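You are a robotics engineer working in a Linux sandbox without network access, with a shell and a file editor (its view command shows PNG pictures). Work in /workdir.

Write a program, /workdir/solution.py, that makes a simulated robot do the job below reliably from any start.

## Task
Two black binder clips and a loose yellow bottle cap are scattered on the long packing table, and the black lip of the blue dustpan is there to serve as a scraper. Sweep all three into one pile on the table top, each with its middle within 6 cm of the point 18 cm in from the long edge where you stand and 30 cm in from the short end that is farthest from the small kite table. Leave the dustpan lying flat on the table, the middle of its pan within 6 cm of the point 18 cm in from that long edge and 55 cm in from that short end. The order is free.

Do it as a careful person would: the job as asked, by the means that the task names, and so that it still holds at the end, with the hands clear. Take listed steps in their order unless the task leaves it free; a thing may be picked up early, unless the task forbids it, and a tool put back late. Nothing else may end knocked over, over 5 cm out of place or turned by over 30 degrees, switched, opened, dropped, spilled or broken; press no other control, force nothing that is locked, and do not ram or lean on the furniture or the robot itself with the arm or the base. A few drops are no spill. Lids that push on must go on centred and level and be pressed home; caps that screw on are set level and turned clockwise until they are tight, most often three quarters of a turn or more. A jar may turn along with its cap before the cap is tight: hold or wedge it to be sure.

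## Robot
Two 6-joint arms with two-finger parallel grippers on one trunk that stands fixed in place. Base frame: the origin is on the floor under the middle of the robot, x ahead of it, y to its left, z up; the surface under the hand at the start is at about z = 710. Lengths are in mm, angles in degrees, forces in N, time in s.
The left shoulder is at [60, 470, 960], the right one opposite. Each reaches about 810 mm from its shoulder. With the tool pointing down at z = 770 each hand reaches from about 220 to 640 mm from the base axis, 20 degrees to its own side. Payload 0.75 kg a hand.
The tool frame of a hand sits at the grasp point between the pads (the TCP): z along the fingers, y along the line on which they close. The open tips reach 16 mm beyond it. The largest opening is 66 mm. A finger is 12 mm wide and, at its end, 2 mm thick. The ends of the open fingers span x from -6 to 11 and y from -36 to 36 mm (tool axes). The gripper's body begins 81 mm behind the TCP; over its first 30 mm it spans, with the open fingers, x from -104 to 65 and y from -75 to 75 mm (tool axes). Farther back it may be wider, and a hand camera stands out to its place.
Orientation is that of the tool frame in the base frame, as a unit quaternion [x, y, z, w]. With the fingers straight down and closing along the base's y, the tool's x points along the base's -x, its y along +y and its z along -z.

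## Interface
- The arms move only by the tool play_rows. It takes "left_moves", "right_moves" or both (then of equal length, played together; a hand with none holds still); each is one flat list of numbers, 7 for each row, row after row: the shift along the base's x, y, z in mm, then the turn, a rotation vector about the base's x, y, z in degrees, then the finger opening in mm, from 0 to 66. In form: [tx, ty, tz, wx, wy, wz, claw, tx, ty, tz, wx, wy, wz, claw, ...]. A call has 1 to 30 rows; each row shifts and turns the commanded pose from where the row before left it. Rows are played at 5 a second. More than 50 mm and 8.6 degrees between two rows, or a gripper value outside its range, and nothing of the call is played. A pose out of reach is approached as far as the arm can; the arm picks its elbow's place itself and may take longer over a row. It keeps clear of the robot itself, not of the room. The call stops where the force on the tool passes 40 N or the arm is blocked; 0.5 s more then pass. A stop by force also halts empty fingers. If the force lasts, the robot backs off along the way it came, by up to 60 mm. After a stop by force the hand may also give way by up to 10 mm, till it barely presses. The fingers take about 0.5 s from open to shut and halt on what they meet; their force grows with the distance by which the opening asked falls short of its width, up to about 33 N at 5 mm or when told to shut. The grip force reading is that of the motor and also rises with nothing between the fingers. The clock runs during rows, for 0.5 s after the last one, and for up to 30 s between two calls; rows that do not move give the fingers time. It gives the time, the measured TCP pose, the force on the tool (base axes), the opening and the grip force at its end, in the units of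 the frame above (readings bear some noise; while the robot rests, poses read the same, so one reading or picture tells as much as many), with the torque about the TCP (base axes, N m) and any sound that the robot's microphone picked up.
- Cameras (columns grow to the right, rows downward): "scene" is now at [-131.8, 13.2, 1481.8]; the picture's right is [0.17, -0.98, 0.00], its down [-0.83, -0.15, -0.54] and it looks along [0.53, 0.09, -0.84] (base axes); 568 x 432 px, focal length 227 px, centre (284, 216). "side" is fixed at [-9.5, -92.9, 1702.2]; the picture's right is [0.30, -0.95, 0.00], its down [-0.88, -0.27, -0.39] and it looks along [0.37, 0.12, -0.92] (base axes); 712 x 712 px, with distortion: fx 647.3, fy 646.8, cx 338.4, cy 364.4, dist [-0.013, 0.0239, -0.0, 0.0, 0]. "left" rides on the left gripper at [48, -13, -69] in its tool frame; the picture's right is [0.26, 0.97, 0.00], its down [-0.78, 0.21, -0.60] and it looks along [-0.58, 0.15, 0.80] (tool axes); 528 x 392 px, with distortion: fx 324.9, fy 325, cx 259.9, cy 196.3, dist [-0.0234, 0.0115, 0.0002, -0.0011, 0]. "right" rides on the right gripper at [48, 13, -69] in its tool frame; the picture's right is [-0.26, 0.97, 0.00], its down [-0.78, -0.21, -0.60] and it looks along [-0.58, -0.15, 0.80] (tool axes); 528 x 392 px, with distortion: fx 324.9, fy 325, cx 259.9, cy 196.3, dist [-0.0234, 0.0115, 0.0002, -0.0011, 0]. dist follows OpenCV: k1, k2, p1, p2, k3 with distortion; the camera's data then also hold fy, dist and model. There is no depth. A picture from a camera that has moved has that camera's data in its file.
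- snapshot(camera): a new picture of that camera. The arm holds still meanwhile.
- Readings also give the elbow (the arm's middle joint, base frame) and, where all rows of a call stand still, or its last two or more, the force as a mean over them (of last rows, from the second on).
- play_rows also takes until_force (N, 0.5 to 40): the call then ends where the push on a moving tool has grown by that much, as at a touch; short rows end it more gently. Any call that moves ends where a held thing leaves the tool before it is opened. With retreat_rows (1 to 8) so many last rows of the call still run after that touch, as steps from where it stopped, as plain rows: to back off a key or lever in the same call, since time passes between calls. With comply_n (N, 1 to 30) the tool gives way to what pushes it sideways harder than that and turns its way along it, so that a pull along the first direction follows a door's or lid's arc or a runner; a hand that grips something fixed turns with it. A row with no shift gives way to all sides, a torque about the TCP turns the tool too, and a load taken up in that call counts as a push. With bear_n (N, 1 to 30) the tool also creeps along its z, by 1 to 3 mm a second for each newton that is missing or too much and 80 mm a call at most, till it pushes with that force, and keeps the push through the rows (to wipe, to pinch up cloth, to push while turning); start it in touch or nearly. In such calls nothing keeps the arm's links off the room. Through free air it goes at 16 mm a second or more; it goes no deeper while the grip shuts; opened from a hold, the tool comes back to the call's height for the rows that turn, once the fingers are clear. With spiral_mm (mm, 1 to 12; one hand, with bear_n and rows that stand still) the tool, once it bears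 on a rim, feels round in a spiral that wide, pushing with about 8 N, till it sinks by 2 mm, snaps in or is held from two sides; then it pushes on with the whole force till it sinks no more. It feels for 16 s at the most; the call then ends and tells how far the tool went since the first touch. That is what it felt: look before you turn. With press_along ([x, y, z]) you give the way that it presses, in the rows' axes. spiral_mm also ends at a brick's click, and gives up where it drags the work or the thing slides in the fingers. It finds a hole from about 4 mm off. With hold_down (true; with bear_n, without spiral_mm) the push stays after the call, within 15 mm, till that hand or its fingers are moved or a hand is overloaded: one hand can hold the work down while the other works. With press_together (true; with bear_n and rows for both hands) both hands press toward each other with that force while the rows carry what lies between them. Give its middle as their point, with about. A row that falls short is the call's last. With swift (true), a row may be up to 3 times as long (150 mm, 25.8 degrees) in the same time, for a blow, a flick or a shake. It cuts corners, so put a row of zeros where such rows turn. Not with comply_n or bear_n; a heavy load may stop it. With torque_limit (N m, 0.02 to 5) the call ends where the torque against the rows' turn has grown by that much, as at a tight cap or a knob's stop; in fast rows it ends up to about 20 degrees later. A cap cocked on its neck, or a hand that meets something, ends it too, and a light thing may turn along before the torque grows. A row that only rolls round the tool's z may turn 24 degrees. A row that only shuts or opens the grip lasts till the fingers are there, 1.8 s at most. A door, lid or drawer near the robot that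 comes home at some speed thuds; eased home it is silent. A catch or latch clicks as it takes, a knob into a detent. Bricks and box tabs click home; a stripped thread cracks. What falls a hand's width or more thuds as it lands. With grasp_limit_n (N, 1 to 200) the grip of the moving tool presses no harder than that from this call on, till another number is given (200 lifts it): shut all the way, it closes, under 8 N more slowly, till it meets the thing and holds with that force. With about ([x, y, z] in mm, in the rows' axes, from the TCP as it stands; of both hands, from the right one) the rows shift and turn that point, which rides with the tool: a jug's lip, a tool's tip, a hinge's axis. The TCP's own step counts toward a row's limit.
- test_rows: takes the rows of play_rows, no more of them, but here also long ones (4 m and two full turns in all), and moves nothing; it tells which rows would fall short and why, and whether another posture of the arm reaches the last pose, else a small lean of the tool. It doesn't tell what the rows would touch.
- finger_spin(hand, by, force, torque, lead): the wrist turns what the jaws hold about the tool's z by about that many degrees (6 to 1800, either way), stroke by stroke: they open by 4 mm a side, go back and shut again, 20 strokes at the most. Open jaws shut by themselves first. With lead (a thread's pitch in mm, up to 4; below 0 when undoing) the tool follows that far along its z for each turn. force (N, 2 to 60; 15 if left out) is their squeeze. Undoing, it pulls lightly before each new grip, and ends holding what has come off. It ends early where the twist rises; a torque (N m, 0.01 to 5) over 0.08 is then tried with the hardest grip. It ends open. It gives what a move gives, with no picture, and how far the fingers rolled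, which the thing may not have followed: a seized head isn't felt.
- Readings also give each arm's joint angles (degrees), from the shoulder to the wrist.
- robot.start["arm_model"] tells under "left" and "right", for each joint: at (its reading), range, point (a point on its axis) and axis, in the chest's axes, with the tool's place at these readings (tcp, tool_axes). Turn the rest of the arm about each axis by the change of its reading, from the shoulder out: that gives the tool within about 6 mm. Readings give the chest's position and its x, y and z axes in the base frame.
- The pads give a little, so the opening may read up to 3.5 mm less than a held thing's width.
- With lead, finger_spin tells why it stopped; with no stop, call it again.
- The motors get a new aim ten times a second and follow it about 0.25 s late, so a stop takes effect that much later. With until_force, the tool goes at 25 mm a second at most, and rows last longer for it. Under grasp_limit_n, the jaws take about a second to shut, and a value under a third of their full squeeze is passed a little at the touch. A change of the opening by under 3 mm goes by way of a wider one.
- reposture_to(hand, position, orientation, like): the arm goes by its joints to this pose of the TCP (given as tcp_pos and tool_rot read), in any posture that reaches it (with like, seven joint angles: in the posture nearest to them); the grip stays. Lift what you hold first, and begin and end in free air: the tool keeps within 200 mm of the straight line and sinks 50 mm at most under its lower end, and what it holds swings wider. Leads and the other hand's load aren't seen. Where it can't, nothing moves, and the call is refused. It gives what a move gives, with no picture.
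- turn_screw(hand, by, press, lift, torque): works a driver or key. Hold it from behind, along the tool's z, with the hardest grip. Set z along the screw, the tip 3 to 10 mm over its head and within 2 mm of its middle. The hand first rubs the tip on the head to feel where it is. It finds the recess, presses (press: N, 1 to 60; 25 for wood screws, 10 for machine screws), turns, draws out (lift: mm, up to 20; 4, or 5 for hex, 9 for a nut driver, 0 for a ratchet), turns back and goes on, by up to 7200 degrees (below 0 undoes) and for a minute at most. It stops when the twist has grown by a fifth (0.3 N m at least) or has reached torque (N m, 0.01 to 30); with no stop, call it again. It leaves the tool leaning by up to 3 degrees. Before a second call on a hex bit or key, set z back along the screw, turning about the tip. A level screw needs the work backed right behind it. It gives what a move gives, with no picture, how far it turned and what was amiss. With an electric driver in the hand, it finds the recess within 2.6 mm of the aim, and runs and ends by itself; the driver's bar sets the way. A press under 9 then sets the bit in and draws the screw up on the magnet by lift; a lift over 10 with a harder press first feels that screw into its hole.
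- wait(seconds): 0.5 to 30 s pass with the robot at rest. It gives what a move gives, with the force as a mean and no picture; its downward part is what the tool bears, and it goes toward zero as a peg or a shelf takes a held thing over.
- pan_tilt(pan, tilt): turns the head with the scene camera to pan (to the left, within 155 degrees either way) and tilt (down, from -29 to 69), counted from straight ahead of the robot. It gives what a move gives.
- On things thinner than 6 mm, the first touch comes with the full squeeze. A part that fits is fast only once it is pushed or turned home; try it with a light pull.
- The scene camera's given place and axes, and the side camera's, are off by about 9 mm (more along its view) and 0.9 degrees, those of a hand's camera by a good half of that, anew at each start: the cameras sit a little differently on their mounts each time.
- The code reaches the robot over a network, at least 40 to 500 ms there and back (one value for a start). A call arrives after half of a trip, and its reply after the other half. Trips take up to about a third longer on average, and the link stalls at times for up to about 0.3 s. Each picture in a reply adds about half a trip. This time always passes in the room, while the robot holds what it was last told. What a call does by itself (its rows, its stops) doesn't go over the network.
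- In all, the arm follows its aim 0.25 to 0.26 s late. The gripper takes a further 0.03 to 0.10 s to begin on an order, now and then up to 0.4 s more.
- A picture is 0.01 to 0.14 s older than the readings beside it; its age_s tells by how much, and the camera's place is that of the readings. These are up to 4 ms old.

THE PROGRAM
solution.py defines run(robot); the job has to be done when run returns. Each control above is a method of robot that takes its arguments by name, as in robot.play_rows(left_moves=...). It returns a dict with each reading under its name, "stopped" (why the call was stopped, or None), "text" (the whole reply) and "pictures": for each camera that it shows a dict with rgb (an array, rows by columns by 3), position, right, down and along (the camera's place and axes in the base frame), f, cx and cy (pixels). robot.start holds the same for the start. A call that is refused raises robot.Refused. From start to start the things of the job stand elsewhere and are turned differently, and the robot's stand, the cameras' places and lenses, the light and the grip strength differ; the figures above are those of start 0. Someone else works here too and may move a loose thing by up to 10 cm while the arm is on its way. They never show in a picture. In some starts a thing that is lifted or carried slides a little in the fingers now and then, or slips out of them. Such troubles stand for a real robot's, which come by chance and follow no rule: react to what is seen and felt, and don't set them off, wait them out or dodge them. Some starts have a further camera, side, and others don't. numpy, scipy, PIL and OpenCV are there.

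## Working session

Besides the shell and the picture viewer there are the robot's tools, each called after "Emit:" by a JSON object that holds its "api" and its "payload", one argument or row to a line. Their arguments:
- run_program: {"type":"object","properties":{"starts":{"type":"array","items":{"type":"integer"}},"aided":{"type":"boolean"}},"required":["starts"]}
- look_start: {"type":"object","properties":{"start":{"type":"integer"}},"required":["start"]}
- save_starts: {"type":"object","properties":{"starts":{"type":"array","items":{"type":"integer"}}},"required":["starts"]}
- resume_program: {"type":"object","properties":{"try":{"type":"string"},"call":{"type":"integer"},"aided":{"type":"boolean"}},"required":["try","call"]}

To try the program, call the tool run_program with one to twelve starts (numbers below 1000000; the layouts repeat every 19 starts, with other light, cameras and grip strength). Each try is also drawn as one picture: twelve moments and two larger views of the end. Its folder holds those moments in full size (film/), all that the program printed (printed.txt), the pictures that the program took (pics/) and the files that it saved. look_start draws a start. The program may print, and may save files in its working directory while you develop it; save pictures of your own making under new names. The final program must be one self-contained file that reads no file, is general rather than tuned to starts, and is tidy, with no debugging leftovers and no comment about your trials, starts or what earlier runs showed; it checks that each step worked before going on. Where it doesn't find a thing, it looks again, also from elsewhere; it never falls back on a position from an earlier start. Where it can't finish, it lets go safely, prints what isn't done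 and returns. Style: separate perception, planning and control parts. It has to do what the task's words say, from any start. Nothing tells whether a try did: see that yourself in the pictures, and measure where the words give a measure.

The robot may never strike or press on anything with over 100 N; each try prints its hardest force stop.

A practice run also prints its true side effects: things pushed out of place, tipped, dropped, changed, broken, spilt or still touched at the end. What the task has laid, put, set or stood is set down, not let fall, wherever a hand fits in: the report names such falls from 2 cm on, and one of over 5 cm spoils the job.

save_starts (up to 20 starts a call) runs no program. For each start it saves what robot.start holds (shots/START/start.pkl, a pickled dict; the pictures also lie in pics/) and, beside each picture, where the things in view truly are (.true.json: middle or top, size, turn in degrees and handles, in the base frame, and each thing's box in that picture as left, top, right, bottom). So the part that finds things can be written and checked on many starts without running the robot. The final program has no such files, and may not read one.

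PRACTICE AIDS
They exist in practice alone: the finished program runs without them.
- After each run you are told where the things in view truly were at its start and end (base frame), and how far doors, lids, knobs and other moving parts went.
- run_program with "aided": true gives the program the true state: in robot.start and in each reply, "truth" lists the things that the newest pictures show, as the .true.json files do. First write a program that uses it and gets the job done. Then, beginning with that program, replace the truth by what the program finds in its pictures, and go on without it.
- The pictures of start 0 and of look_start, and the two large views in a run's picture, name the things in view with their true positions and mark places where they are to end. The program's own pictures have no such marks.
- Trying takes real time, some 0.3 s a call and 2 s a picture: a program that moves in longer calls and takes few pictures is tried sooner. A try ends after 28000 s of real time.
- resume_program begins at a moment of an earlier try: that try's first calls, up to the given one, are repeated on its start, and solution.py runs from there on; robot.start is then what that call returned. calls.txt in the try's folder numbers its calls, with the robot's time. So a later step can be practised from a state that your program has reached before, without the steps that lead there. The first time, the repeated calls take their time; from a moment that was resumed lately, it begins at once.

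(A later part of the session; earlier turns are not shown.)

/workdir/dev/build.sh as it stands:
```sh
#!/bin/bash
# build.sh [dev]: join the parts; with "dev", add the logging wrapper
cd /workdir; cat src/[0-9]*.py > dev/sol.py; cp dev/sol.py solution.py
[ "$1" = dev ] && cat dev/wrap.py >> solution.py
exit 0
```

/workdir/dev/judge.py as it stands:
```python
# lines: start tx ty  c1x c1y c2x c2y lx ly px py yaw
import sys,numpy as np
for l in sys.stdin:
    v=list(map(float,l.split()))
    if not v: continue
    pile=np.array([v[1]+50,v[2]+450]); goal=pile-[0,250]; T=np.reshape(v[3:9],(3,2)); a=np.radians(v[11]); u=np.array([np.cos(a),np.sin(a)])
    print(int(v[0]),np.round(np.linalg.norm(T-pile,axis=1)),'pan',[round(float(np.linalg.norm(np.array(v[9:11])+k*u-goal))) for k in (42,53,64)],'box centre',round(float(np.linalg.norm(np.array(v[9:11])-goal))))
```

Emit:
{"api": "run_program", "payload": {
  "starts": [7600,7601,7602,7604,7605,7608,7609,7613,7614,7615,7616,7617]
}}

```text
start 7600: the program ran to its end; ended at 216 s after 121 calls; force stops 0; side effects: none; picture: runs/021_start7600/film.png
truly, at the start (base frame, mm): binder clip middle [359.0, 332.0, 718.0], turned 10.0 degrees; packing table front top [350.0, -310.0, 710.0], turned -90.0 degrees; binder clip middle [484.0, 26.0, 718.0], turned 141.0 degrees; lid middle [320.0, 30.0, 717.0], turned -90.0 degrees; dustpan middle [370.0, -261.0, 742.0], turned 4.0 degrees
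truly, at the end (base frame, mm): binder clip middle [380.0, 157.0, 718.0], turned 7.0 degrees; packing table front top [350.0, -310.0, 710.0], turned -90.0 degrees; binder clip middle [422.0, 113.0, 718.0], turned 156.0 degrees; lid middle [383.0, 115.0, 717.0], turned -97.0 degrees; dustpan middle [394.0, -74.0, 742.0], turned -60.0 degrees
Trying again: the right arm stopped: stopped in row 8 (right hand): the held thing left the tool; the commanded pose is now the measured one
Trying again: the left arm stopped: stopped in row 12 (left hand): the held thing left the tool; the commanded pose is now the measured one
Trying again: the left arm stopped: stopped in row 12 (left hand): the held thing left the tool; the commanded pose is now the measured one
The clips and the cap are in the pile, and the dustpan lies at its place.

start 7601: the program ran to its end; ended at 176 s after 101 calls; force stops 0; side effects: none; picture: runs/021_start7601/film.png
truly, at the start (base frame, mm): binder clip middle [241.0, 77.0, 718.0], turned -7.0 degrees; packing table front top [300.0, -410.0, 710.0], turned -90.0 degrees; binder clip middle [473.0, -76.0, 718.0], turned -42.0 degrees; lid middle [270.0, -70.0, 717.0], turned -90.0 degrees; dustpan middle [405.0, -322.0, 742.0], turned -88.0 degrees
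truly, at the end (base frame, mm): binder clip middle [344.0, 75.0, 718.0], turned 19.0 degrees; packing table front top [300.0, -410.0, 710.0], turned -90.0 degrees; binder clip middle [402.0, 41.0, 718.0], turned -81.0 degrees; lid middle [355.0, 8.0, 717.0], turned -76.0 degrees; dustpan middle [353.0, -163.0, 742.0], turned -75.0 degrees
The clips and the cap are in the pile, and the dustpan lies at its place.

start 7602: the program ran to its end; ended at 195 s after 108 calls; force stops 0; side effects: none; picture: runs/021_start7602/film.png
truly, at the start (base frame, mm): binder clip middle [337.0, 146.0, 718.0], turned 130.0 degrees; packing table front top [350.0, -410.0, 710.0], turned -90.0 degrees; binder clip middle [545.0, -66.0, 718.0], turned -130.0 degrees; lid middle [320.0, -70.0, 717.0], turned -90.0 degrees; dustpan middle [316.0, -332.0, 742.0], turned 86.0 degrees
truly, at the end (base frame, mm): binder clip middle [369.0, 21.0, 718.0], turned 120.0 degrees; packing table front top [350.0, -410.0, 710.0], turned -90.0 degrees; binder clip middle [414.0, 36.0, 718.0], turned -142.0 degrees; lid middle [390.0, -3.0, 717.0], turned -86.0 degrees; dustpan middle [378.0, -162.0, 742.0], turned -60.0 degrees
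The clips and the cap are in the pile, and the dustpan lies at its place.

start 7604: the program ran to its end; ended at 150 s after 86 calls; force stops 0; side effects: none; picture: runs/021_start7604/film.png
truly, at the start (base frame, mm): binder clip middle [417.0, 196.0, 718.0], turned 90.0 degrees; packing table front top [300.0, -360.0, 710.0], turned -90.0 degrees; binder clip middle [478.0, -105.0, 718.0], turned 163.0 degrees; lid middle [270.0, -20.0, 717.0], turned -90.0 degrees; dustpan middle [322.0, -336.0, 742.0], turned -179.0 degrees
truly, at the end (base frame, mm): binder clip middle [364.0, 110.0, 718.0], turned 36.0 degrees; packing table front top [300.0, -360.0, 710.0], turned -90.0 degrees; binder clip middle [364.0, 52.0, 718.0], turned 162.0 degrees; lid middle [336.0, 70.0, 717.0], turned -92.0 degrees; dustpan middle [352.0, -107.0, 742.0], turned -74.0 degrees
The clips and the cap are in the pile, and the dustpan lies at its place.

start 7605: the program ran to its end; ended at 174 s after 81 calls; force stops 0; side effects: none; picture: runs/021_start7605/film.png
truly, at the start (base frame, mm): binder clip middle [340.0, 313.0, 718.0], turned -51.0 degrees; packing table front top [350.0, -310.0, 710.0], turned -90.0 degrees; binder clip middle [509.0, 136.0, 718.0], turned 68.0 degrees; lid middle [320.0, 30.0, 717.0], turned -90.0 degrees; dustpan middle [393.0, -301.0, 742.0], turned 88.0 degrees
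truly, at the end (base frame, mm): binder clip middle [400.0, 176.0, 718.0], turned -51.0 degrees; packing table front top [350.0, -310.0, 710.0], turned -90.0 degrees; binder clip middle [411.0, 135.0, 718.0], turned 79.0 degrees; lid middle [382.0, 117.0, 717.0], turned -81.0 degrees; dustpan middle [386.0, -72.0, 742.0], turned -62.0 degrees
The clips and the cap are in the pile, and the dustpan lies at its place.

start 7608: the program ran to its end; ended at 195 s after 91 calls; force stops 0; side effects: none; picture: runs/021_start7608/film.png
truly, at the start (base frame, mm): binder clip middle [335.0, 329.0, 718.0], turned -160.0 degrees; packing table front top [350.0, -360.0, 710.0], turned -90.0 degrees; binder clip middle [551.0, -63.0, 718.0], turned 34.0 degrees; lid middle [320.0, -20.0, 717.0], turned -90.0 degrees; dustpan middle [401.0, -320.0, 742.0], turned -3.0 degrees
truly, at the end (base frame, mm): binder clip middle [401.0, 103.0, 718.0], turned -150.0 degrees; packing table front top [350.0, -360.0, 710.0], turned -90.0 degrees; binder clip middle [400.0, 55.0, 718.0], turned 114.0 degrees; lid middle [375.0, 86.0, 717.0], turned -75.0 degrees; dustpan middle [390.0, -124.0, 742.0], turned -61.0 degrees
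The clips and the cap are in the pile, and the dustpan lies at its place.

start 7609: the program ran to its end; ended at 145 s after 77 calls; force stops 0; side effects: none; picture: runs/021_start7609/film.png
truly, at the start (base frame, mm): binder clip middle [251.0, 206.0, 718.0], turned 111.0 degrees; packing table front top [350.0, -360.0, 710.0], turned -90.0 degrees; binder clip middle [527.0, -92.0, 718.0], turned -167.0 degrees; lid middle [320.0, -20.0, 717.0], turned -90.0 degrees; dustpan middle [339.0, -379.0, 742.0], turned 87.0 degrees
truly, at the end (base frame, mm): binder clip middle [371.0, 96.0, 718.0], turned 114.0 degrees; packing table front top [350.0, -360.0, 710.0], turned -90.0 degrees; binder clip middle [412.0, 90.0, 718.0], turned 130.0 degrees; lid middle [376.0, 68.0, 717.0], turned -98.0 degrees; dustpan middle [383.0, -114.0, 742.0], turned -60.0 degrees
The clips and the cap are in the pile, and the dustpan lies at its place.

start 7613: the program ran to its end; ended at 164 s after 80 calls; force stops 0; side effects: none; picture: runs/021_start7613/film.png
truly, at the start (base frame, mm): binder clip middle [328.0, 354.0, 718.0], turned -65.0 degrees; packing table front top [350.0, -310.0, 710.0], turned -90.0 degrees; binder clip middle [520.0, 10.0, 718.0], turned 152.0 degrees; lid middle [320.0, 30.0, 717.0], turned -90.0 degrees; dustpan middle [328.0, -326.0, 742.0], turned 89.0 degrees
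truly, at the end (base frame, mm): binder clip middle [427.0, 173.0, 718.0], turned -38.0 degrees; packing table front top [350.0, -310.0, 710.0], turned -90.0 degrees; binder clip middle [413.0, 118.0, 718.0], turned 163.0 degrees; lid middle [385.0, 118.0, 717.0], turned -88.0 degrees; dustpan middle [386.0, -67.0, 742.0], turned -60.0 degrees
The clips and the cap are in the pile, and the dustpan lies at its place.

start 7614: the program ran to its end; ended at 185 s after 91 calls; force stops 0; side effects: none; picture: runs/021_start7614/film.png
truly, at the start (base frame, mm): binder clip middle [291.0, 272.0, 718.0], turned -4.0 degrees; packing table front top [350.0, -410.0, 710.0], turned -90.0 degrees; binder clip middle [538.0, -103.0, 718.0], turned 72.0 degrees; lid middle [320.0, -70.0, 717.0], turned -90.0 degrees; dustpan middle [402.0, -348.0, 742.0], turned 2.0 degrees
truly, at the end (base frame, mm): binder clip middle [387.0, 79.0, 718.0], turned 68.0 degrees; packing table front top [350.0, -410.0, 710.0], turned -90.0 degrees; binder clip middle [400.0, 41.0, 718.0], turned 52.0 degrees; lid middle [375.0, 32.0, 717.0], turned -81.0 degrees; dustpan middle [383.0, -145.0, 742.0], turned -62.0 degrees
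The clips and the cap are in the pile, and the dustpan lies at its place.

start 7615: the program ran to its end; ended at 191 s after 101 calls; force stops 0; side effects: none; picture: runs/021_start7615/film.png
truly, at the start (base frame, mm): binder clip middle [320.0, 249.0, 718.0], turned -121.0 degrees; packing table front top [400.0, -260.0, 710.0], turned -90.0 degrees; binder clip middle [544.0, 106.0, 718.0], turned 41.0 degrees; lid middle [370.0, 80.0, 717.0], turned -90.0 degrees; dustpan middle [439.0, -210.0, 742.0], turned 1.0 degrees
truly, at the end (base frame, mm): binder clip middle [450.0, 207.0, 718.0], turned -141.0 degrees; packing table front top [400.0, -260.0, 710.0], turned -90.0 degrees; binder clip middle [453.0, 180.0, 718.0], turned 39.0 degrees; lid middle [420.0, 171.0, 717.0], turned -93.0 degrees; dustpan middle [435.0, -17.0, 742.0], turned -61.0 degrees
The clips and the cap are in the pile, and the dustpan lies at its place.

start 7616: the program ran to its end; ended at 381 s after 168 calls; force stops 0; side effects: none; picture: runs/021_start7616/film.png
truly, at the start (base frame, mm): binder clip middle [252.0, 314.0, 718.0], turned 153.0 degrees; packing table front top [300.0, -360.0, 710.0], turned -90.0 degrees; binder clip middle [494.0, 98.0, 718.0], turned 104.0 degrees; lid middle [270.0, -20.0, 717.0], turned -90.0 degrees; dustpan middle [309.0, -394.0, 742.0], turned 90.0 degrees
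truly, at the end (base frame, mm): binder clip middle [345.0, 68.0, 718.0], turned -166.0 degrees; packing table front top [300.0, -360.0, 710.0], turned -90.0 degrees; binder clip middle [359.0, 114.0, 718.0], turned 58.0 degrees; lid middle [326.0, 53.0, 717.0], turned -98.0 degrees; dustpan middle [360.0, -117.0, 742.0], turned -76.0 degrees
Trying again: the dustpan is not where it was seen
The clips and the cap are in the pile, and the dustpan lies at its place.

start 7617: the program ran to its end; ended at 370 s after 181 calls; force stops 0; side effects: none; picture: runs/021_start7617/film.png
truly, at the start (base frame, mm): binder clip middle [335.0, 320.0, 718.0], turned 133.0 degrees; packing table front top [250.0, -310.0, 710.0], turned -90.0 degrees; binder clip middle [403.0, 6.0, 718.0], turned -74.0 degrees; lid middle [220.0, 30.0, 717.0], turned -90.0 degrees; dustpan middle [310.0, -318.0, 742.0], turned 90.0 degrees; kite sleeve middle [770.0, 200.0, 712.0], its own corners [[390.0, 226.0, 710.0], [390.0, 174.0, 710.0], [1130.0, 174.0, 713.0], [1130.0, 226.0, 713.0]], 100% lying open
truly, at the end (base frame, mm): binder clip middle [306.0, 159.0, 718.0], turned -149.0 degrees; packing table front top [250.0, -310.0, 710.0], turned -90.0 degrees; binder clip middle [334.0, 109.0, 718.0], turned -115.0 degrees; lid middle [292.0, 139.0, 717.0], turned -101.0 degrees; dustpan middle [330.0, -58.0, 742.0], turned -105.0 degrees
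Trying again: the dustpan is not where it was seen
The clips and the cap are in the pile, and the dustpan lies at its place.
```

```bash
cd /workdir && python dev/judge.py <<E
7600 350 -310 380 157 422 113 383 115 394 -74 -60
7601 300 -410 344 75 402 41 355 8 353 -163 -75
7602 350 -410 369 21 414 36 390 -3 378 -162 -60
7604 300 -360 364 110 364 52 336 70 352 -107 -74
7605 350 -310 400 176 411 135 382 117 386 -72 -62
7608 350 -360 401 103 400 55 375 86 390 -124 -61
7609 350 -360 371 96 412 90 376 68 383 -114 -60
7613 350 -310 427 173 413 118 385 118 386 -67 -60
7614 350 -410 387 79 400 41 375 32 383 -145 -62
7615 400 -260 450 207 453 180 420 171 435 -17 -61
7616 300 -360 345 68 359 114 326 53 360 -117 -76
7617 250 -310 306 159 334 109 292 139 330 -58 -105
E
cat runs/021_start7600/calls.txt | head -130 | cut -c1-150
```

```text
7600 [26. 35. 30.] pan [15, 23, 32] box centre 36
7601 [36. 52. 32.] pan [15, 17, 25] box centre 47
7602 [36. 15. 44.] pan [12, 5, 12] box centre 53
7604 [24. 40. 24.] pan [19, 17, 21] box centre 53
7605 [36. 12. 29.] pan [6, 14, 24] box centre 40
7608 [13. 35. 25.] pan [10, 19, 29] box centre 37
7609 [30. 12. 33.] pan [10, 10, 18] box centre 49
7613 [43. 26. 27.] pan [10, 13, 22] box centre 45
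7614 [41.  1. 26.] pan [28, 20, 16] box centre 67
7615 [17. 10. 36.] pan [8, 11, 21] box centre 46
7616 [23. 26. 44.] pan [20, 24, 32] box centre 44
7617 [20. 46.  8.] pan [22, 16, 17] box centre 60
1 4.1 s play_rows
2 8.1 s play_rows
3 9.4 s pan_tilt
4 9.7 s snapshot
5 10.2 s snapshot
6 10.7 s snapshot
7 16.2 s play_rows
8 16.5 s snapshot
9 16.8 s snapshot
10 19.4 s play_rows
11 20.6 s play_rows
12 21.5 s play_rows
13 21.8 s snapshot
14 23.6 s play_rows
15 25.0 s play_rows
16 27.2 s play_rows
17 29.0 s play_rows
18 29.9 s play_rows
19 33.9 s play_rows
20 34.2 s snapshot
21 39.5 s play_rows
22 39.8 s snapshot
23 40.2 s snapshot
24 42.5 s play_rows
25 43.6 s play_rows
26 44.6 s play_rows
27 44.9 s snapshot
28 46.8 s play_rows
29 48.2 s play_rows
30 52.1 s play_rows
31 52.4 s snapshot
32 57.4 s play_rows
33 57.6 s snapshot
34 61.0 s play_rows
35 63.2 s play_rows
36 64.6 s play_rows
37 66.2 s play_rows
38 67.9 s play_rows
39 74.0 s play_rows
40 74.3 s snapshot
41 78.9 s play_rows
42 79.2 s snapshot
43 79.5 s snapshot
44 82.1 s play_rows
45 83.2 s play_rows
46 83.5 s snapshot
47 85.6 s play_rows
48 86.9 s play_rows
49 90.4 s play_rows
50 92.2 s play_rows
51 93.2 s play_rows
52 96.8 s play_rows
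53 97.0 s snapshot
54 101.9 s play_rows
55 102.2 s snapshot
56 102.6 s snapshot
57 105.0 s play_rows
58 106.2 s play_rows
59 106.5 s snapshot
60 108.4 s play_rows
61 109.7 s play_rows
62 112.8 s play_rows
63 114.5 s play_rows
64 115.5 s play_rows
65 119.1 s play_rows
66 119.3 s snapshot
67 124.0 s play_rows
68 124.2 s snapshot
69 124.6 s snapshot
70 127.2 s play_rows
71 128.4 s play_rows
72 128.6 s snapshot
73 130.5 s play_rows
74 131.9 s play_rows
75 135.1 s play_rows
76 135.3 s snapshot
77 137.6 s play_rows
78 137.8 s snapshot
79 144.2 s play_rows
80 144.4 s snapshot
81 146.3 s play_rows
82 147.8 s play_rows
83 150.4 s play_rows
84 153.0 s play_rows
85 154.3 s play_rows
86 156.6 s play_rows
87 156.8 s snapshot
88 159.1 s play_rows
89 159.3 s snapshot
90 166.6 s play_rows
91 168.9 s play_rows
92 169.2 s snapshot
93 171.0 s play_rows
94 172.6 s play_rows
95 174.3 s play_rows
96 176.3 s play_rows
97 177.5 s play_rows
98 180.1 s play_rows
99 180.3 s snapshot
100 182.2 s play_rows
101 182.4 s snapshot
102 185.9 s play_rows
103 186.2 s snapshot
104 188.1 s play_rows
105 189.6 s play_rows
106 191.8 s play_rows
107 193.9 s play_rows
108 195.1 s play_rows
109 197.3 s play_rows
110 197.5 s snapshot
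111 199.5 s play_rows
112 199.8 s snapshot
113 202.9 s play_rows
114 203.1 s snapshot
115 205.9 s play_rows
116 207.9 s play_rows
117 209.1 s play_rows
118 210.8 s play_rows
119 212.4 s play_rows
120 215.6 s play_rows
121 215.8 s snapshot
```

View /workdir/runs/021_start7600/film.png

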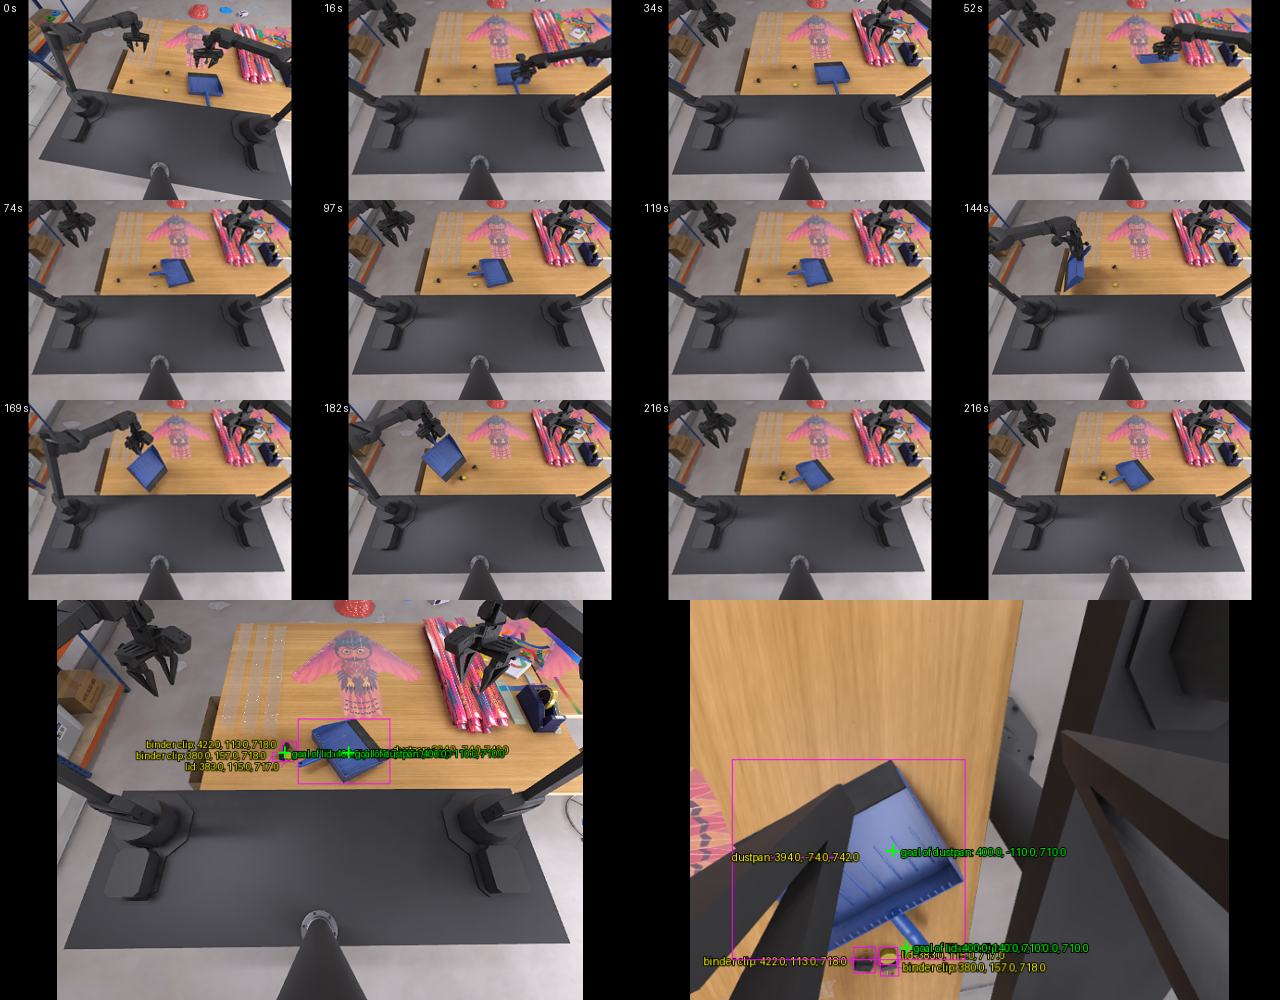

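```bash
cd /workdir && cp solution.py dev/solution_v5_plain.py && cat dev/wrap.py && dev/build.sh dev
```

```text
# ---- development logger ----
import pickle, time, traceback
def _dev():
    global run
    np.set_printoptions(suppress=True, linewidth=200)
    st = dict(T={}, clock=0, n=0, job=None, log=[], depth=0)
    def P(*a):
        with open('dbg.txt', 'a') as f: print('%3d %5.1f' % (st['n'], st['clock']), *a, file=f)
    def I(v): return '(' + ','.join('%d' % round(x) for x in np.ravel(v)) + ')'
    def F(v): return '(' + ','.join('%.1f' % x for x in np.ravel(v)) + ')'
    def truepan():
        t = st['T'].get('dustpan')
        if not t: return None
        t = t[0]; c = np.array(t['centre']); hd = np.array(t['handles'][0])
        B = np.array([[a, b, d] for a in (-171.5, 171.5) for b in (-122.5, 122.5) for d in (-32, 32)])
        Rm = lambda v: turn('z', v[0]) @ turn('y', v[1]) @ turn('x', v[2])
        def f(v):
            R = Rm(v); z = (B @ R.T)[:, 2]
            return np.r_[R @ [-118.5, 0, 17] + c - hd, (np.degrees(np.arccos(np.clip(R[2, 2], -1, 1))) - t['tilt']) * 1.4, np.ptp(z) - np.diff(t['foot_top_z']), wrap(v[0] - t['yaw']) * 1.4]
        v = min([least_squares(f, [t['yaw'], t['tilt'], s], max_nfev=15) for s in (-3, 3)], key=lambda r: r.cost).x
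        return Pose(c + Rm(v) @ [171.5, 0, -32], Rm(v))
    def objs(): return ' '.join(n[0] + I(t['centre'][:2]) + ('^%d' % t['tilt'] if t.get('tilt', 0) > 8 else '') + ('z%d' % t['centre'][2] if abs(t['centre'][2] - 718) > 4 else '') for n in ('lid', 'binder clip') for t in st['T'].get(n, []))
    class Proxy:
        def __init__(s, r): s.r = r; s.start = r.start; s.Refused = r.Refused
        def __getattr__(s, name):
            def call(**kw):
                l = getattr(s.r, name)(**kw); st['n'] += 1; st['clock'] = l.get('clock', st['clock'])
                if l.get('truth'):
                    T = {}
                    for t in l['truth']: T.setdefault(t['name'], []).append(t)
                    st['T'].update(T)
                j = st['job']
                st['log'].append((name, kw, l, None if j is None or j.holder is None else (j.holder.hand, j.hinge, j.held_pan().pos, j.held_pan().rot)))
                if name == 'play_rows':
                    h = list(kw)[0].split('_')[0]; pan = truepan(); a = j.rig.arms[h]; j.rig.readings = l
                    if j.holder is a or l['stopped']:
                        out = ['   ', h[0], len(kw[h + '_moves']) // 7, 'tcp' + I(l[h + '_tcp_pos']), 'op%.0f' % l[h + '_opening'], 'F%d' % length(l[h + '_force'])]
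                        if pan is not None:
                            rel = pan.rot.T @ a.tool.rot @ TOOL_DOWN
                            out += ['lip' + I(pan.pos[:2]), 'z' + I(pan.points(np.array([[0, 122, 0], [0, -122, 0]]))[:, 2] - 710), 'y%d p%d' % (pan.yaw, -np.degrees(np.arcsin(pan.rot[2, 0]))), 'rel' + I(to_rotvec(rel)), 'g' + I((a.reading().pos - pan.pos) @ pan.rot)]
                            o = objs()
                            if o != st.get('o'): out.append(o); st['o'] = o
                        P(*out, *(['STOP', l['stopped']] if l['stopped'] else []))
                    for w in ('reach', 'short', 'thud', 'clear of', 'sound'):
                        if w in l['text']: P('    TEXT', l['text'][max(0, l['text'].index(w) - 80):l['text'].index(w) + 120].replace('\n', ' | ')); break
                return l
            return call
    def hook(owner, name, before=None, after=None):
        f = owner[name] if isinstance(owner, dict) else getattr(owner, name)
        def g(*a, **k):
            if before: P(before(*a, **k))
            r = f(*a, **k)
            if after: P(after(r, *a, **k))
            return r
        owner.__setitem__(name, g) if isinstance(owner, dict) else setattr(owner, name, g)
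    G = globals()
    import builtins
    def pr(*a, **k):
        builtins.print(*a, **k)
        if not k: P('PRINT', *a)
    G['print'] = pr
    hook(Job, 'sweep', lambda j, s: 'SWEEP %s %s %s->%s yaw %d pitch %d skew %d bank %d score %d exp %s' % (j.holder.hand, 'drag' if s.drawn else 'push', I(s.start), I(s.lip_at(s.travel)), wrap(s.front + 180 * s.drawn), s.pitch, round(s.front - s.course), s.bank, s.score, ' '.join(I(s.meeting(t)[0]) for t in j.world.litter)))
    hook(Job, 'lay_down', lambda j, r, *a, **k: 'LAY %s lip %s yaw %d lean %d slide %s' % (j.holder.hand, I(r.lip), r.yaw, r.lean, I(r.slide)))
    hook(Job, 'pick_up', lambda j, a, r: 'PICK %s lean %d slide %d pan lip %s yaw %.1f' % (a.hand, r.lean, r.slide, I(j.pan.pos[:2]), j.pan.yaw) + (' true %s %.1f' % (I(truepan().pos[:2]), truepan().yaw) if truepan() else ''))
    hook(Job, 'pull_out', lambda j, a, g, e: 'PULL %s %s->%s rel %s pan lip %s yaw %.1f' % (a.hand, I(g.pos), I(e.pos), I(to_rotvec(j.pan.rot.T @ g.rot @ TOOL_DOWN)), I(j.pan.pos[:2]), j.pan.yaw))
    hook(Job, 'survey', after=lambda r, j: 'TABLE pile %s yaw %.2f' % (F(j.world.pile), j.world.table.yaw))
    hook(Job, 'search', after=lambda r, j, *a, **k: 'SEEN ' + ' '.join('%s%s:%d' % (t.kind, I(t.xy), length(t.xy - j.world.pile)) for t in r))
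    hook(G, 'held_pan_error', after=lambda r, *a: '  hold ' + ('None' if r is None else '%s %s hinge %.1f' % (F(r[0]), F(r[1]), st['job'].hinge + r[2])))
    hook(G, 'tool_over_pan', after=lambda r, v, t, p: '  over ' + ('None' if r is None else '%s %s' % (F(r.pos - t.pos), F(to_rotvec(r.rot @ t.rot.T)))))
    init = Job.__init__
    def init2(j, r): init(j, r); st['job'] = j
    Job.__init__ = init2
    run0 = run
    def run(robot):
        try: run0(Proxy(robot))
        except Exception: P(traceback.format_exc()); raise
        finally:
            j = st['job']
            P('END', objs(), *(['pan middle', I(j.pan.point(PAN_MIDDLE)[:2] - j.world.pan_goal)] if j and j.pan and j.world else []))
            pickle.dump([('start', {}, robot.start, None)] + st['log'], open('log.pkl', 'wb'))
_dev()
```

Emit:
{"api": "run_program", "payload": {
  "starts": [7600,7603,7606,7607,7610,7611,7612,7618,9500,9508,9516,9517]
}}

```text
start 7600: the program ran to its end; ended at 171 s after 90 calls; force stops 0; side effects: none; picture: runs/022_start7600/film.png
truly, at the start (base frame, mm): binder clip middle [359.0, 332.0, 718.0], turned 10.0 degrees; packing table front top [350.0, -310.0, 710.0], turned -90.0 degrees; binder clip middle [484.0, 26.0, 718.0], turned 141.0 degrees; lid middle [320.0, 30.0, 717.0], turned -90.0 degrees; dustpan middle [370.0, -261.0, 742.0], turned 4.0 degrees
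truly, at the end (base frame, mm): binder clip middle [399.0, 169.0, 718.0], turned 23.0 degrees; packing table front top [350.0, -310.0, 710.0], turned -90.0 degrees; binder clip middle [394.0, 119.0, 718.0], turned 99.0 degrees; lid middle [377.0, 141.0, 717.0], turned -110.0 degrees; dustpan middle [394.0, -76.0, 742.0], turned -62.0 degrees
The clips and the cap are in the pile, and the dustpan lies at its place.

start 7603: the program ran to its end; ended at 199 s after 90 calls; force stops 0; side effects: none; picture: runs/022_start7603/film.png
truly, at the start (base frame, mm): binder clip middle [442.0, 338.0, 718.0], turned 169.0 degrees; packing table front top [350.0, -310.0, 710.0], turned -90.0 degrees; binder clip middle [524.0, -85.0, 718.0], turned 110.0 degrees; lid middle [320.0, 30.0, 717.0], turned -90.0 degrees; dustpan middle [333.0, -236.0, 742.0], turned -86.0 degrees
truly, at the end (base frame, mm): binder clip middle [402.0, 149.0, 718.0], turned 170.0 degrees; packing table front top [350.0, -310.0, 710.0], turned -90.0 degrees; binder clip middle [419.0, 120.0, 718.0], turned 154.0 degrees; lid middle [376.0, 130.0, 717.0], turned -98.0 degrees; dustpan middle [387.0, -69.0, 742.0], turned -61.0 degrees
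The clips and the cap are in the pile, and the dustpan lies at its place.

start 7606: the program ran to its end; ended at 234 s after 131 calls; force stops 0; side effects: none; picture: runs/022_start7606/film.png
truly, at the start (base frame, mm): binder clip middle [314.0, 371.0, 718.0], turned 152.0 degrees; packing table front top [350.0, -210.0, 710.0], turned -90.0 degrees; binder clip middle [545.0, 71.0, 718.0], turned 111.0 degrees; lid middle [320.0, 130.0, 717.0], turned -90.0 degrees; dustpan middle [365.0, -252.0, 742.0], turned 0.0 degrees
truly, at the end (base frame, mm): binder clip middle [399.0, 255.0, 718.0], turned 176.0 degrees; packing table front top [350.0, -210.0, 710.0], turned -90.0 degrees; binder clip middle [431.0, 213.0, 718.0], turned -149.0 degrees; lid middle [376.0, 223.0, 717.0], turned -103.0 degrees; dustpan middle [379.0, 35.0, 742.0], turned -62.0 degrees
The clips and the cap are in the pile, and the dustpan lies at its place.

start 7607: the program ran to its end; ended at 152 s after 75 calls; force stops 0; side effects: none; picture: runs/022_start7607/film.png
truly, at the start (base frame, mm): binder clip middle [422.0, 299.0, 718.0], turned 134.0 degrees; packing table front top [300.0, -360.0, 710.0], turned -90.0 degrees; binder clip middle [447.0, 51.0, 718.0], turned -40.0 degrees; lid middle [270.0, -20.0, 717.0], turned -90.0 degrees; dustpan middle [313.0, -286.0, 742.0], turned -93.0 degrees
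truly, at the end (base frame, mm): binder clip middle [382.0, 96.0, 718.0], turned 165.0 degrees; packing table front top [300.0, -360.0, 710.0], turned -90.0 degrees; binder clip middle [372.0, 61.0, 718.0], turned -87.0 degrees; lid middle [330.0, 76.0, 717.0], turned -95.0 degrees; dustpan middle [350.0, -111.0, 742.0], turned -76.0 degrees
The clips and the cap are in the pile, and the dustpan lies at its place.

start 7610: the program ran to its end; ended at 228 s after 122 calls; force stops 0; side effects: none; picture: runs/022_start7610/film.png
truly, at the start (base frame, mm): binder clip middle [369.0, 190.0, 718.0], turned 43.0 degrees; packing table front top [300.0, -360.0, 710.0], turned -90.0 degrees; binder clip middle [456.0, -19.0, 718.0], turned 33.0 degrees; lid middle [270.0, -20.0, 717.0], turned -90.0 degrees; dustpan middle [332.0, -244.0, 742.0], turned -93.0 degrees
truly, at the end (base frame, mm): binder clip middle [342.0, 121.0, 718.0], turned 53.0 degrees; packing table front top [300.0, -360.0, 710.0], turned -90.0 degrees; binder clip middle [355.0, 84.0, 718.0], turned 71.0 degrees; lid middle [342.0, 58.0, 717.0], turned -71.0 degrees; dustpan middle [350.0, -114.0, 742.0], turned -76.0 degrees
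Trying again: the dustpan has slid in the fingers
Trying again: the left arm stopped: stopped in row 10 (left hand): the held thing left the tool; the commanded pose is now the measured one
The clips and the cap are in the pile, and the dustpan lies at its place.

start 7611: the program ran to its end; ended at 128 s after 80 calls; force stops 0; side effects: none; picture: runs/022_start7611/film.png
truly, at the start (base frame, mm): binder clip middle [442.0, 304.0, 718.0], turned -114.0 degrees; packing table front top [350.0, -360.0, 710.0], turned -90.0 degrees; binder clip middle [511.0, 4.0, 718.0], turned -143.0 degrees; lid middle [320.0, -20.0, 717.0], turned -90.0 degrees; dustpan middle [410.0, -368.0, 742.0], turned 90.0 degrees
truly, at the end (base frame, mm): binder clip middle [426.0, 124.0, 718.0], turned -63.0 degrees; packing table front top [350.0, -360.0, 710.0], turned -90.0 degrees; binder clip middle [418.0, 72.0, 718.0], turned -155.0 degrees; lid middle [375.0, 90.0, 717.0], turned -76.0 degrees; dustpan middle [389.0, -123.0, 742.0], turned -61.0 degrees
The clips and the cap are in the pile, and the dustpan lies at its place.

start 7612: the program ran to its end; ended at 137 s after 77 calls; force stops 0; side effects: none; picture: runs/022_start7612/film.png
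truly, at the start (base frame, mm): binder clip middle [403.0, 292.0, 718.0], turned 21.0 degrees; packing table front top [350.0, -310.0, 710.0], turned -90.0 degrees; binder clip middle [550.0, -76.0, 718.0], turned -99.0 degrees; lid middle [320.0, 30.0, 717.0], turned -90.0 degrees; dustpan middle [314.0, -385.0, 742.0], turned 91.0 degrees
truly, at the end (base frame, mm): binder clip middle [408.0, 178.0, 718.0], turned 54.0 degrees; packing table front top [350.0, -310.0, 710.0], turned -90.0 degrees; binder clip middle [437.0, 137.0, 718.0], turned -73.0 degrees; lid middle [379.0, 130.0, 717.0], turned -100.0 degrees; dustpan middle [386.0, -67.0, 742.0], turned -61.0 degrees
The clips and the cap are in the pile, and the dustpan lies at its place.

start 7618: the program ran to its end; ended at 154 s after 81 calls; force stops 0; side effects: none; picture: runs/022_start7618/film.png
truly, at the start (base frame, mm): binder clip middle [287.0, 258.0, 718.0], turned 78.0 degrees; packing table front top [350.0, -310.0, 710.0], turned -90.0 degrees; binder clip middle [515.0, 29.0, 718.0], turned -5.0 degrees; lid middle [320.0, 30.0, 717.0], turned -90.0 degrees; dustpan middle [403.0, -266.0, 742.0], turned -177.0 degrees
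truly, at the end (base frame, mm): binder clip middle [365.0, 151.0, 718.0], turned 93.0 degrees; packing table front top [350.0, -310.0, 710.0], turned -90.0 degrees; binder clip middle [408.0, 153.0, 718.0], turned 31.0 degrees; lid middle [388.0, 121.0, 717.0], turned -97.0 degrees; dustpan middle [387.0, -68.0, 742.0], turned -61.0 degrees
The clips and the cap are in the pile, and the dustpan lies at its place.

start 9500: the program ran to its end; ended at 138 s after 81 calls; force stops 0; side effects: none; picture: runs/022_start9500/film.png
truly, at the start (base frame, mm): binder clip middle [359.0, 332.0, 718.0], turned 10.0 degrees; packing table front top [350.0, -310.0, 710.0], turned -90.0 degrees; binder clip middle [484.0, 26.0, 718.0], turned 141.0 degrees; lid middle [320.0, 30.0, 717.0], turned -90.0 degrees; dustpan middle [370.0, -261.0, 742.0], turned 4.0 degrees
truly, at the end (base frame, mm): binder clip middle [388.0, 166.0, 718.0], turned -7.0 degrees; packing table front top [350.0, -310.0, 710.0], turned -90.0 degrees; binder clip middle [413.0, 127.0, 718.0], turned 160.0 degrees; lid middle [385.0, 122.0, 717.0], turned -91.0 degrees; dustpan middle [386.0, -67.0, 742.0], turned -61.0 degrees
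The clips and the cap are in the pile, and the dustpan lies at its place.

start 9508: the program ran to its end; ended at 181 s after 89 calls; force stops 0; side effects: none; picture: runs/022_start9508/film.png
truly, at the start (base frame, mm): binder clip middle [335.0, 329.0, 718.0], turned -160.0 degrees; packing table front top [350.0, -360.0, 710.0], turned -90.0 degrees; binder clip middle [551.0, -63.0, 718.0], turned 34.0 degrees; lid middle [320.0, -20.0, 717.0], turned -90.0 degrees; dustpan middle [401.0, -320.0, 742.0], turned -3.0 degrees
truly, at the end (base frame, mm): binder clip middle [400.0, 106.0, 718.0], turned 167.0 degrees; packing table front top [350.0, -360.0, 710.0], turned -90.0 degrees; binder clip middle [403.0, 67.0, 718.0], turned 108.0 degrees; lid middle [375.0, 101.0, 717.0], turned -82.0 degrees; dustpan middle [385.0, -120.0, 742.0], turned -61.0 degrees
The clips and the cap are in the pile, and the dustpan lies at its place.

start 9516: the program ran to its end; ended at 212 s after 104 calls; force stops 0; side effects: none; picture: runs/022_start9516/film.png
truly, at the start (base frame, mm): binder clip middle [252.0, 314.0, 718.0], turned 153.0 degrees; packing table front top [300.0, -360.0, 710.0], turned -90.0 degrees; binder clip middle [494.0, 98.0, 718.0], turned 104.0 degrees; lid middle [270.0, -20.0, 717.0], turned -90.0 degrees; dustpan middle [309.0, -394.0, 742.0], turned 90.0 degrees
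truly, at the end (base frame, mm): binder clip middle [351.0, 98.0, 718.0], turned 128.0 degrees; packing table front top [300.0, -360.0, 710.0], turned -90.0 degrees; binder clip middle [374.0, 81.0, 718.0], turned 95.0 degrees; lid middle [338.0, 59.0, 717.0], turned -84.0 degrees; dustpan middle [347.0, -111.0, 742.0], turned -76.0 degrees
The clips and the cap are in the pile, and the dustpan lies at its place.

start 9517: the program ran to its end; ended at 194 s after 114 calls; force stops 0; side effects: none; picture: runs/022_start9517/film.png
truly, at the start (base frame, mm): binder clip middle [335.0, 320.0, 718.0], turned 133.0 degrees; packing table front top [250.0, -310.0, 710.0], turned -90.0 degrees; binder clip middle [403.0, 6.0, 718.0], turned -74.0 degrees; lid middle [220.0, 30.0, 717.0], turned -90.0 degrees; dustpan middle [310.0, -318.0, 742.0], turned 90.0 degrees
truly, at the end (base frame, mm): binder clip middle [341.0, 133.0, 718.0], turned -147.0 degrees; packing table front top [250.0, -310.0, 710.0], turned -90.0 degrees; binder clip middle [338.0, 104.0, 718.0], turned -114.0 degrees; lid middle [288.0, 136.0, 717.0], turned -100.0 degrees; dustpan middle [329.0, -57.0, 742.0], turned -104.0 degrees
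The clips and the cap are in the pile, and the dustpan lies at its place.
```

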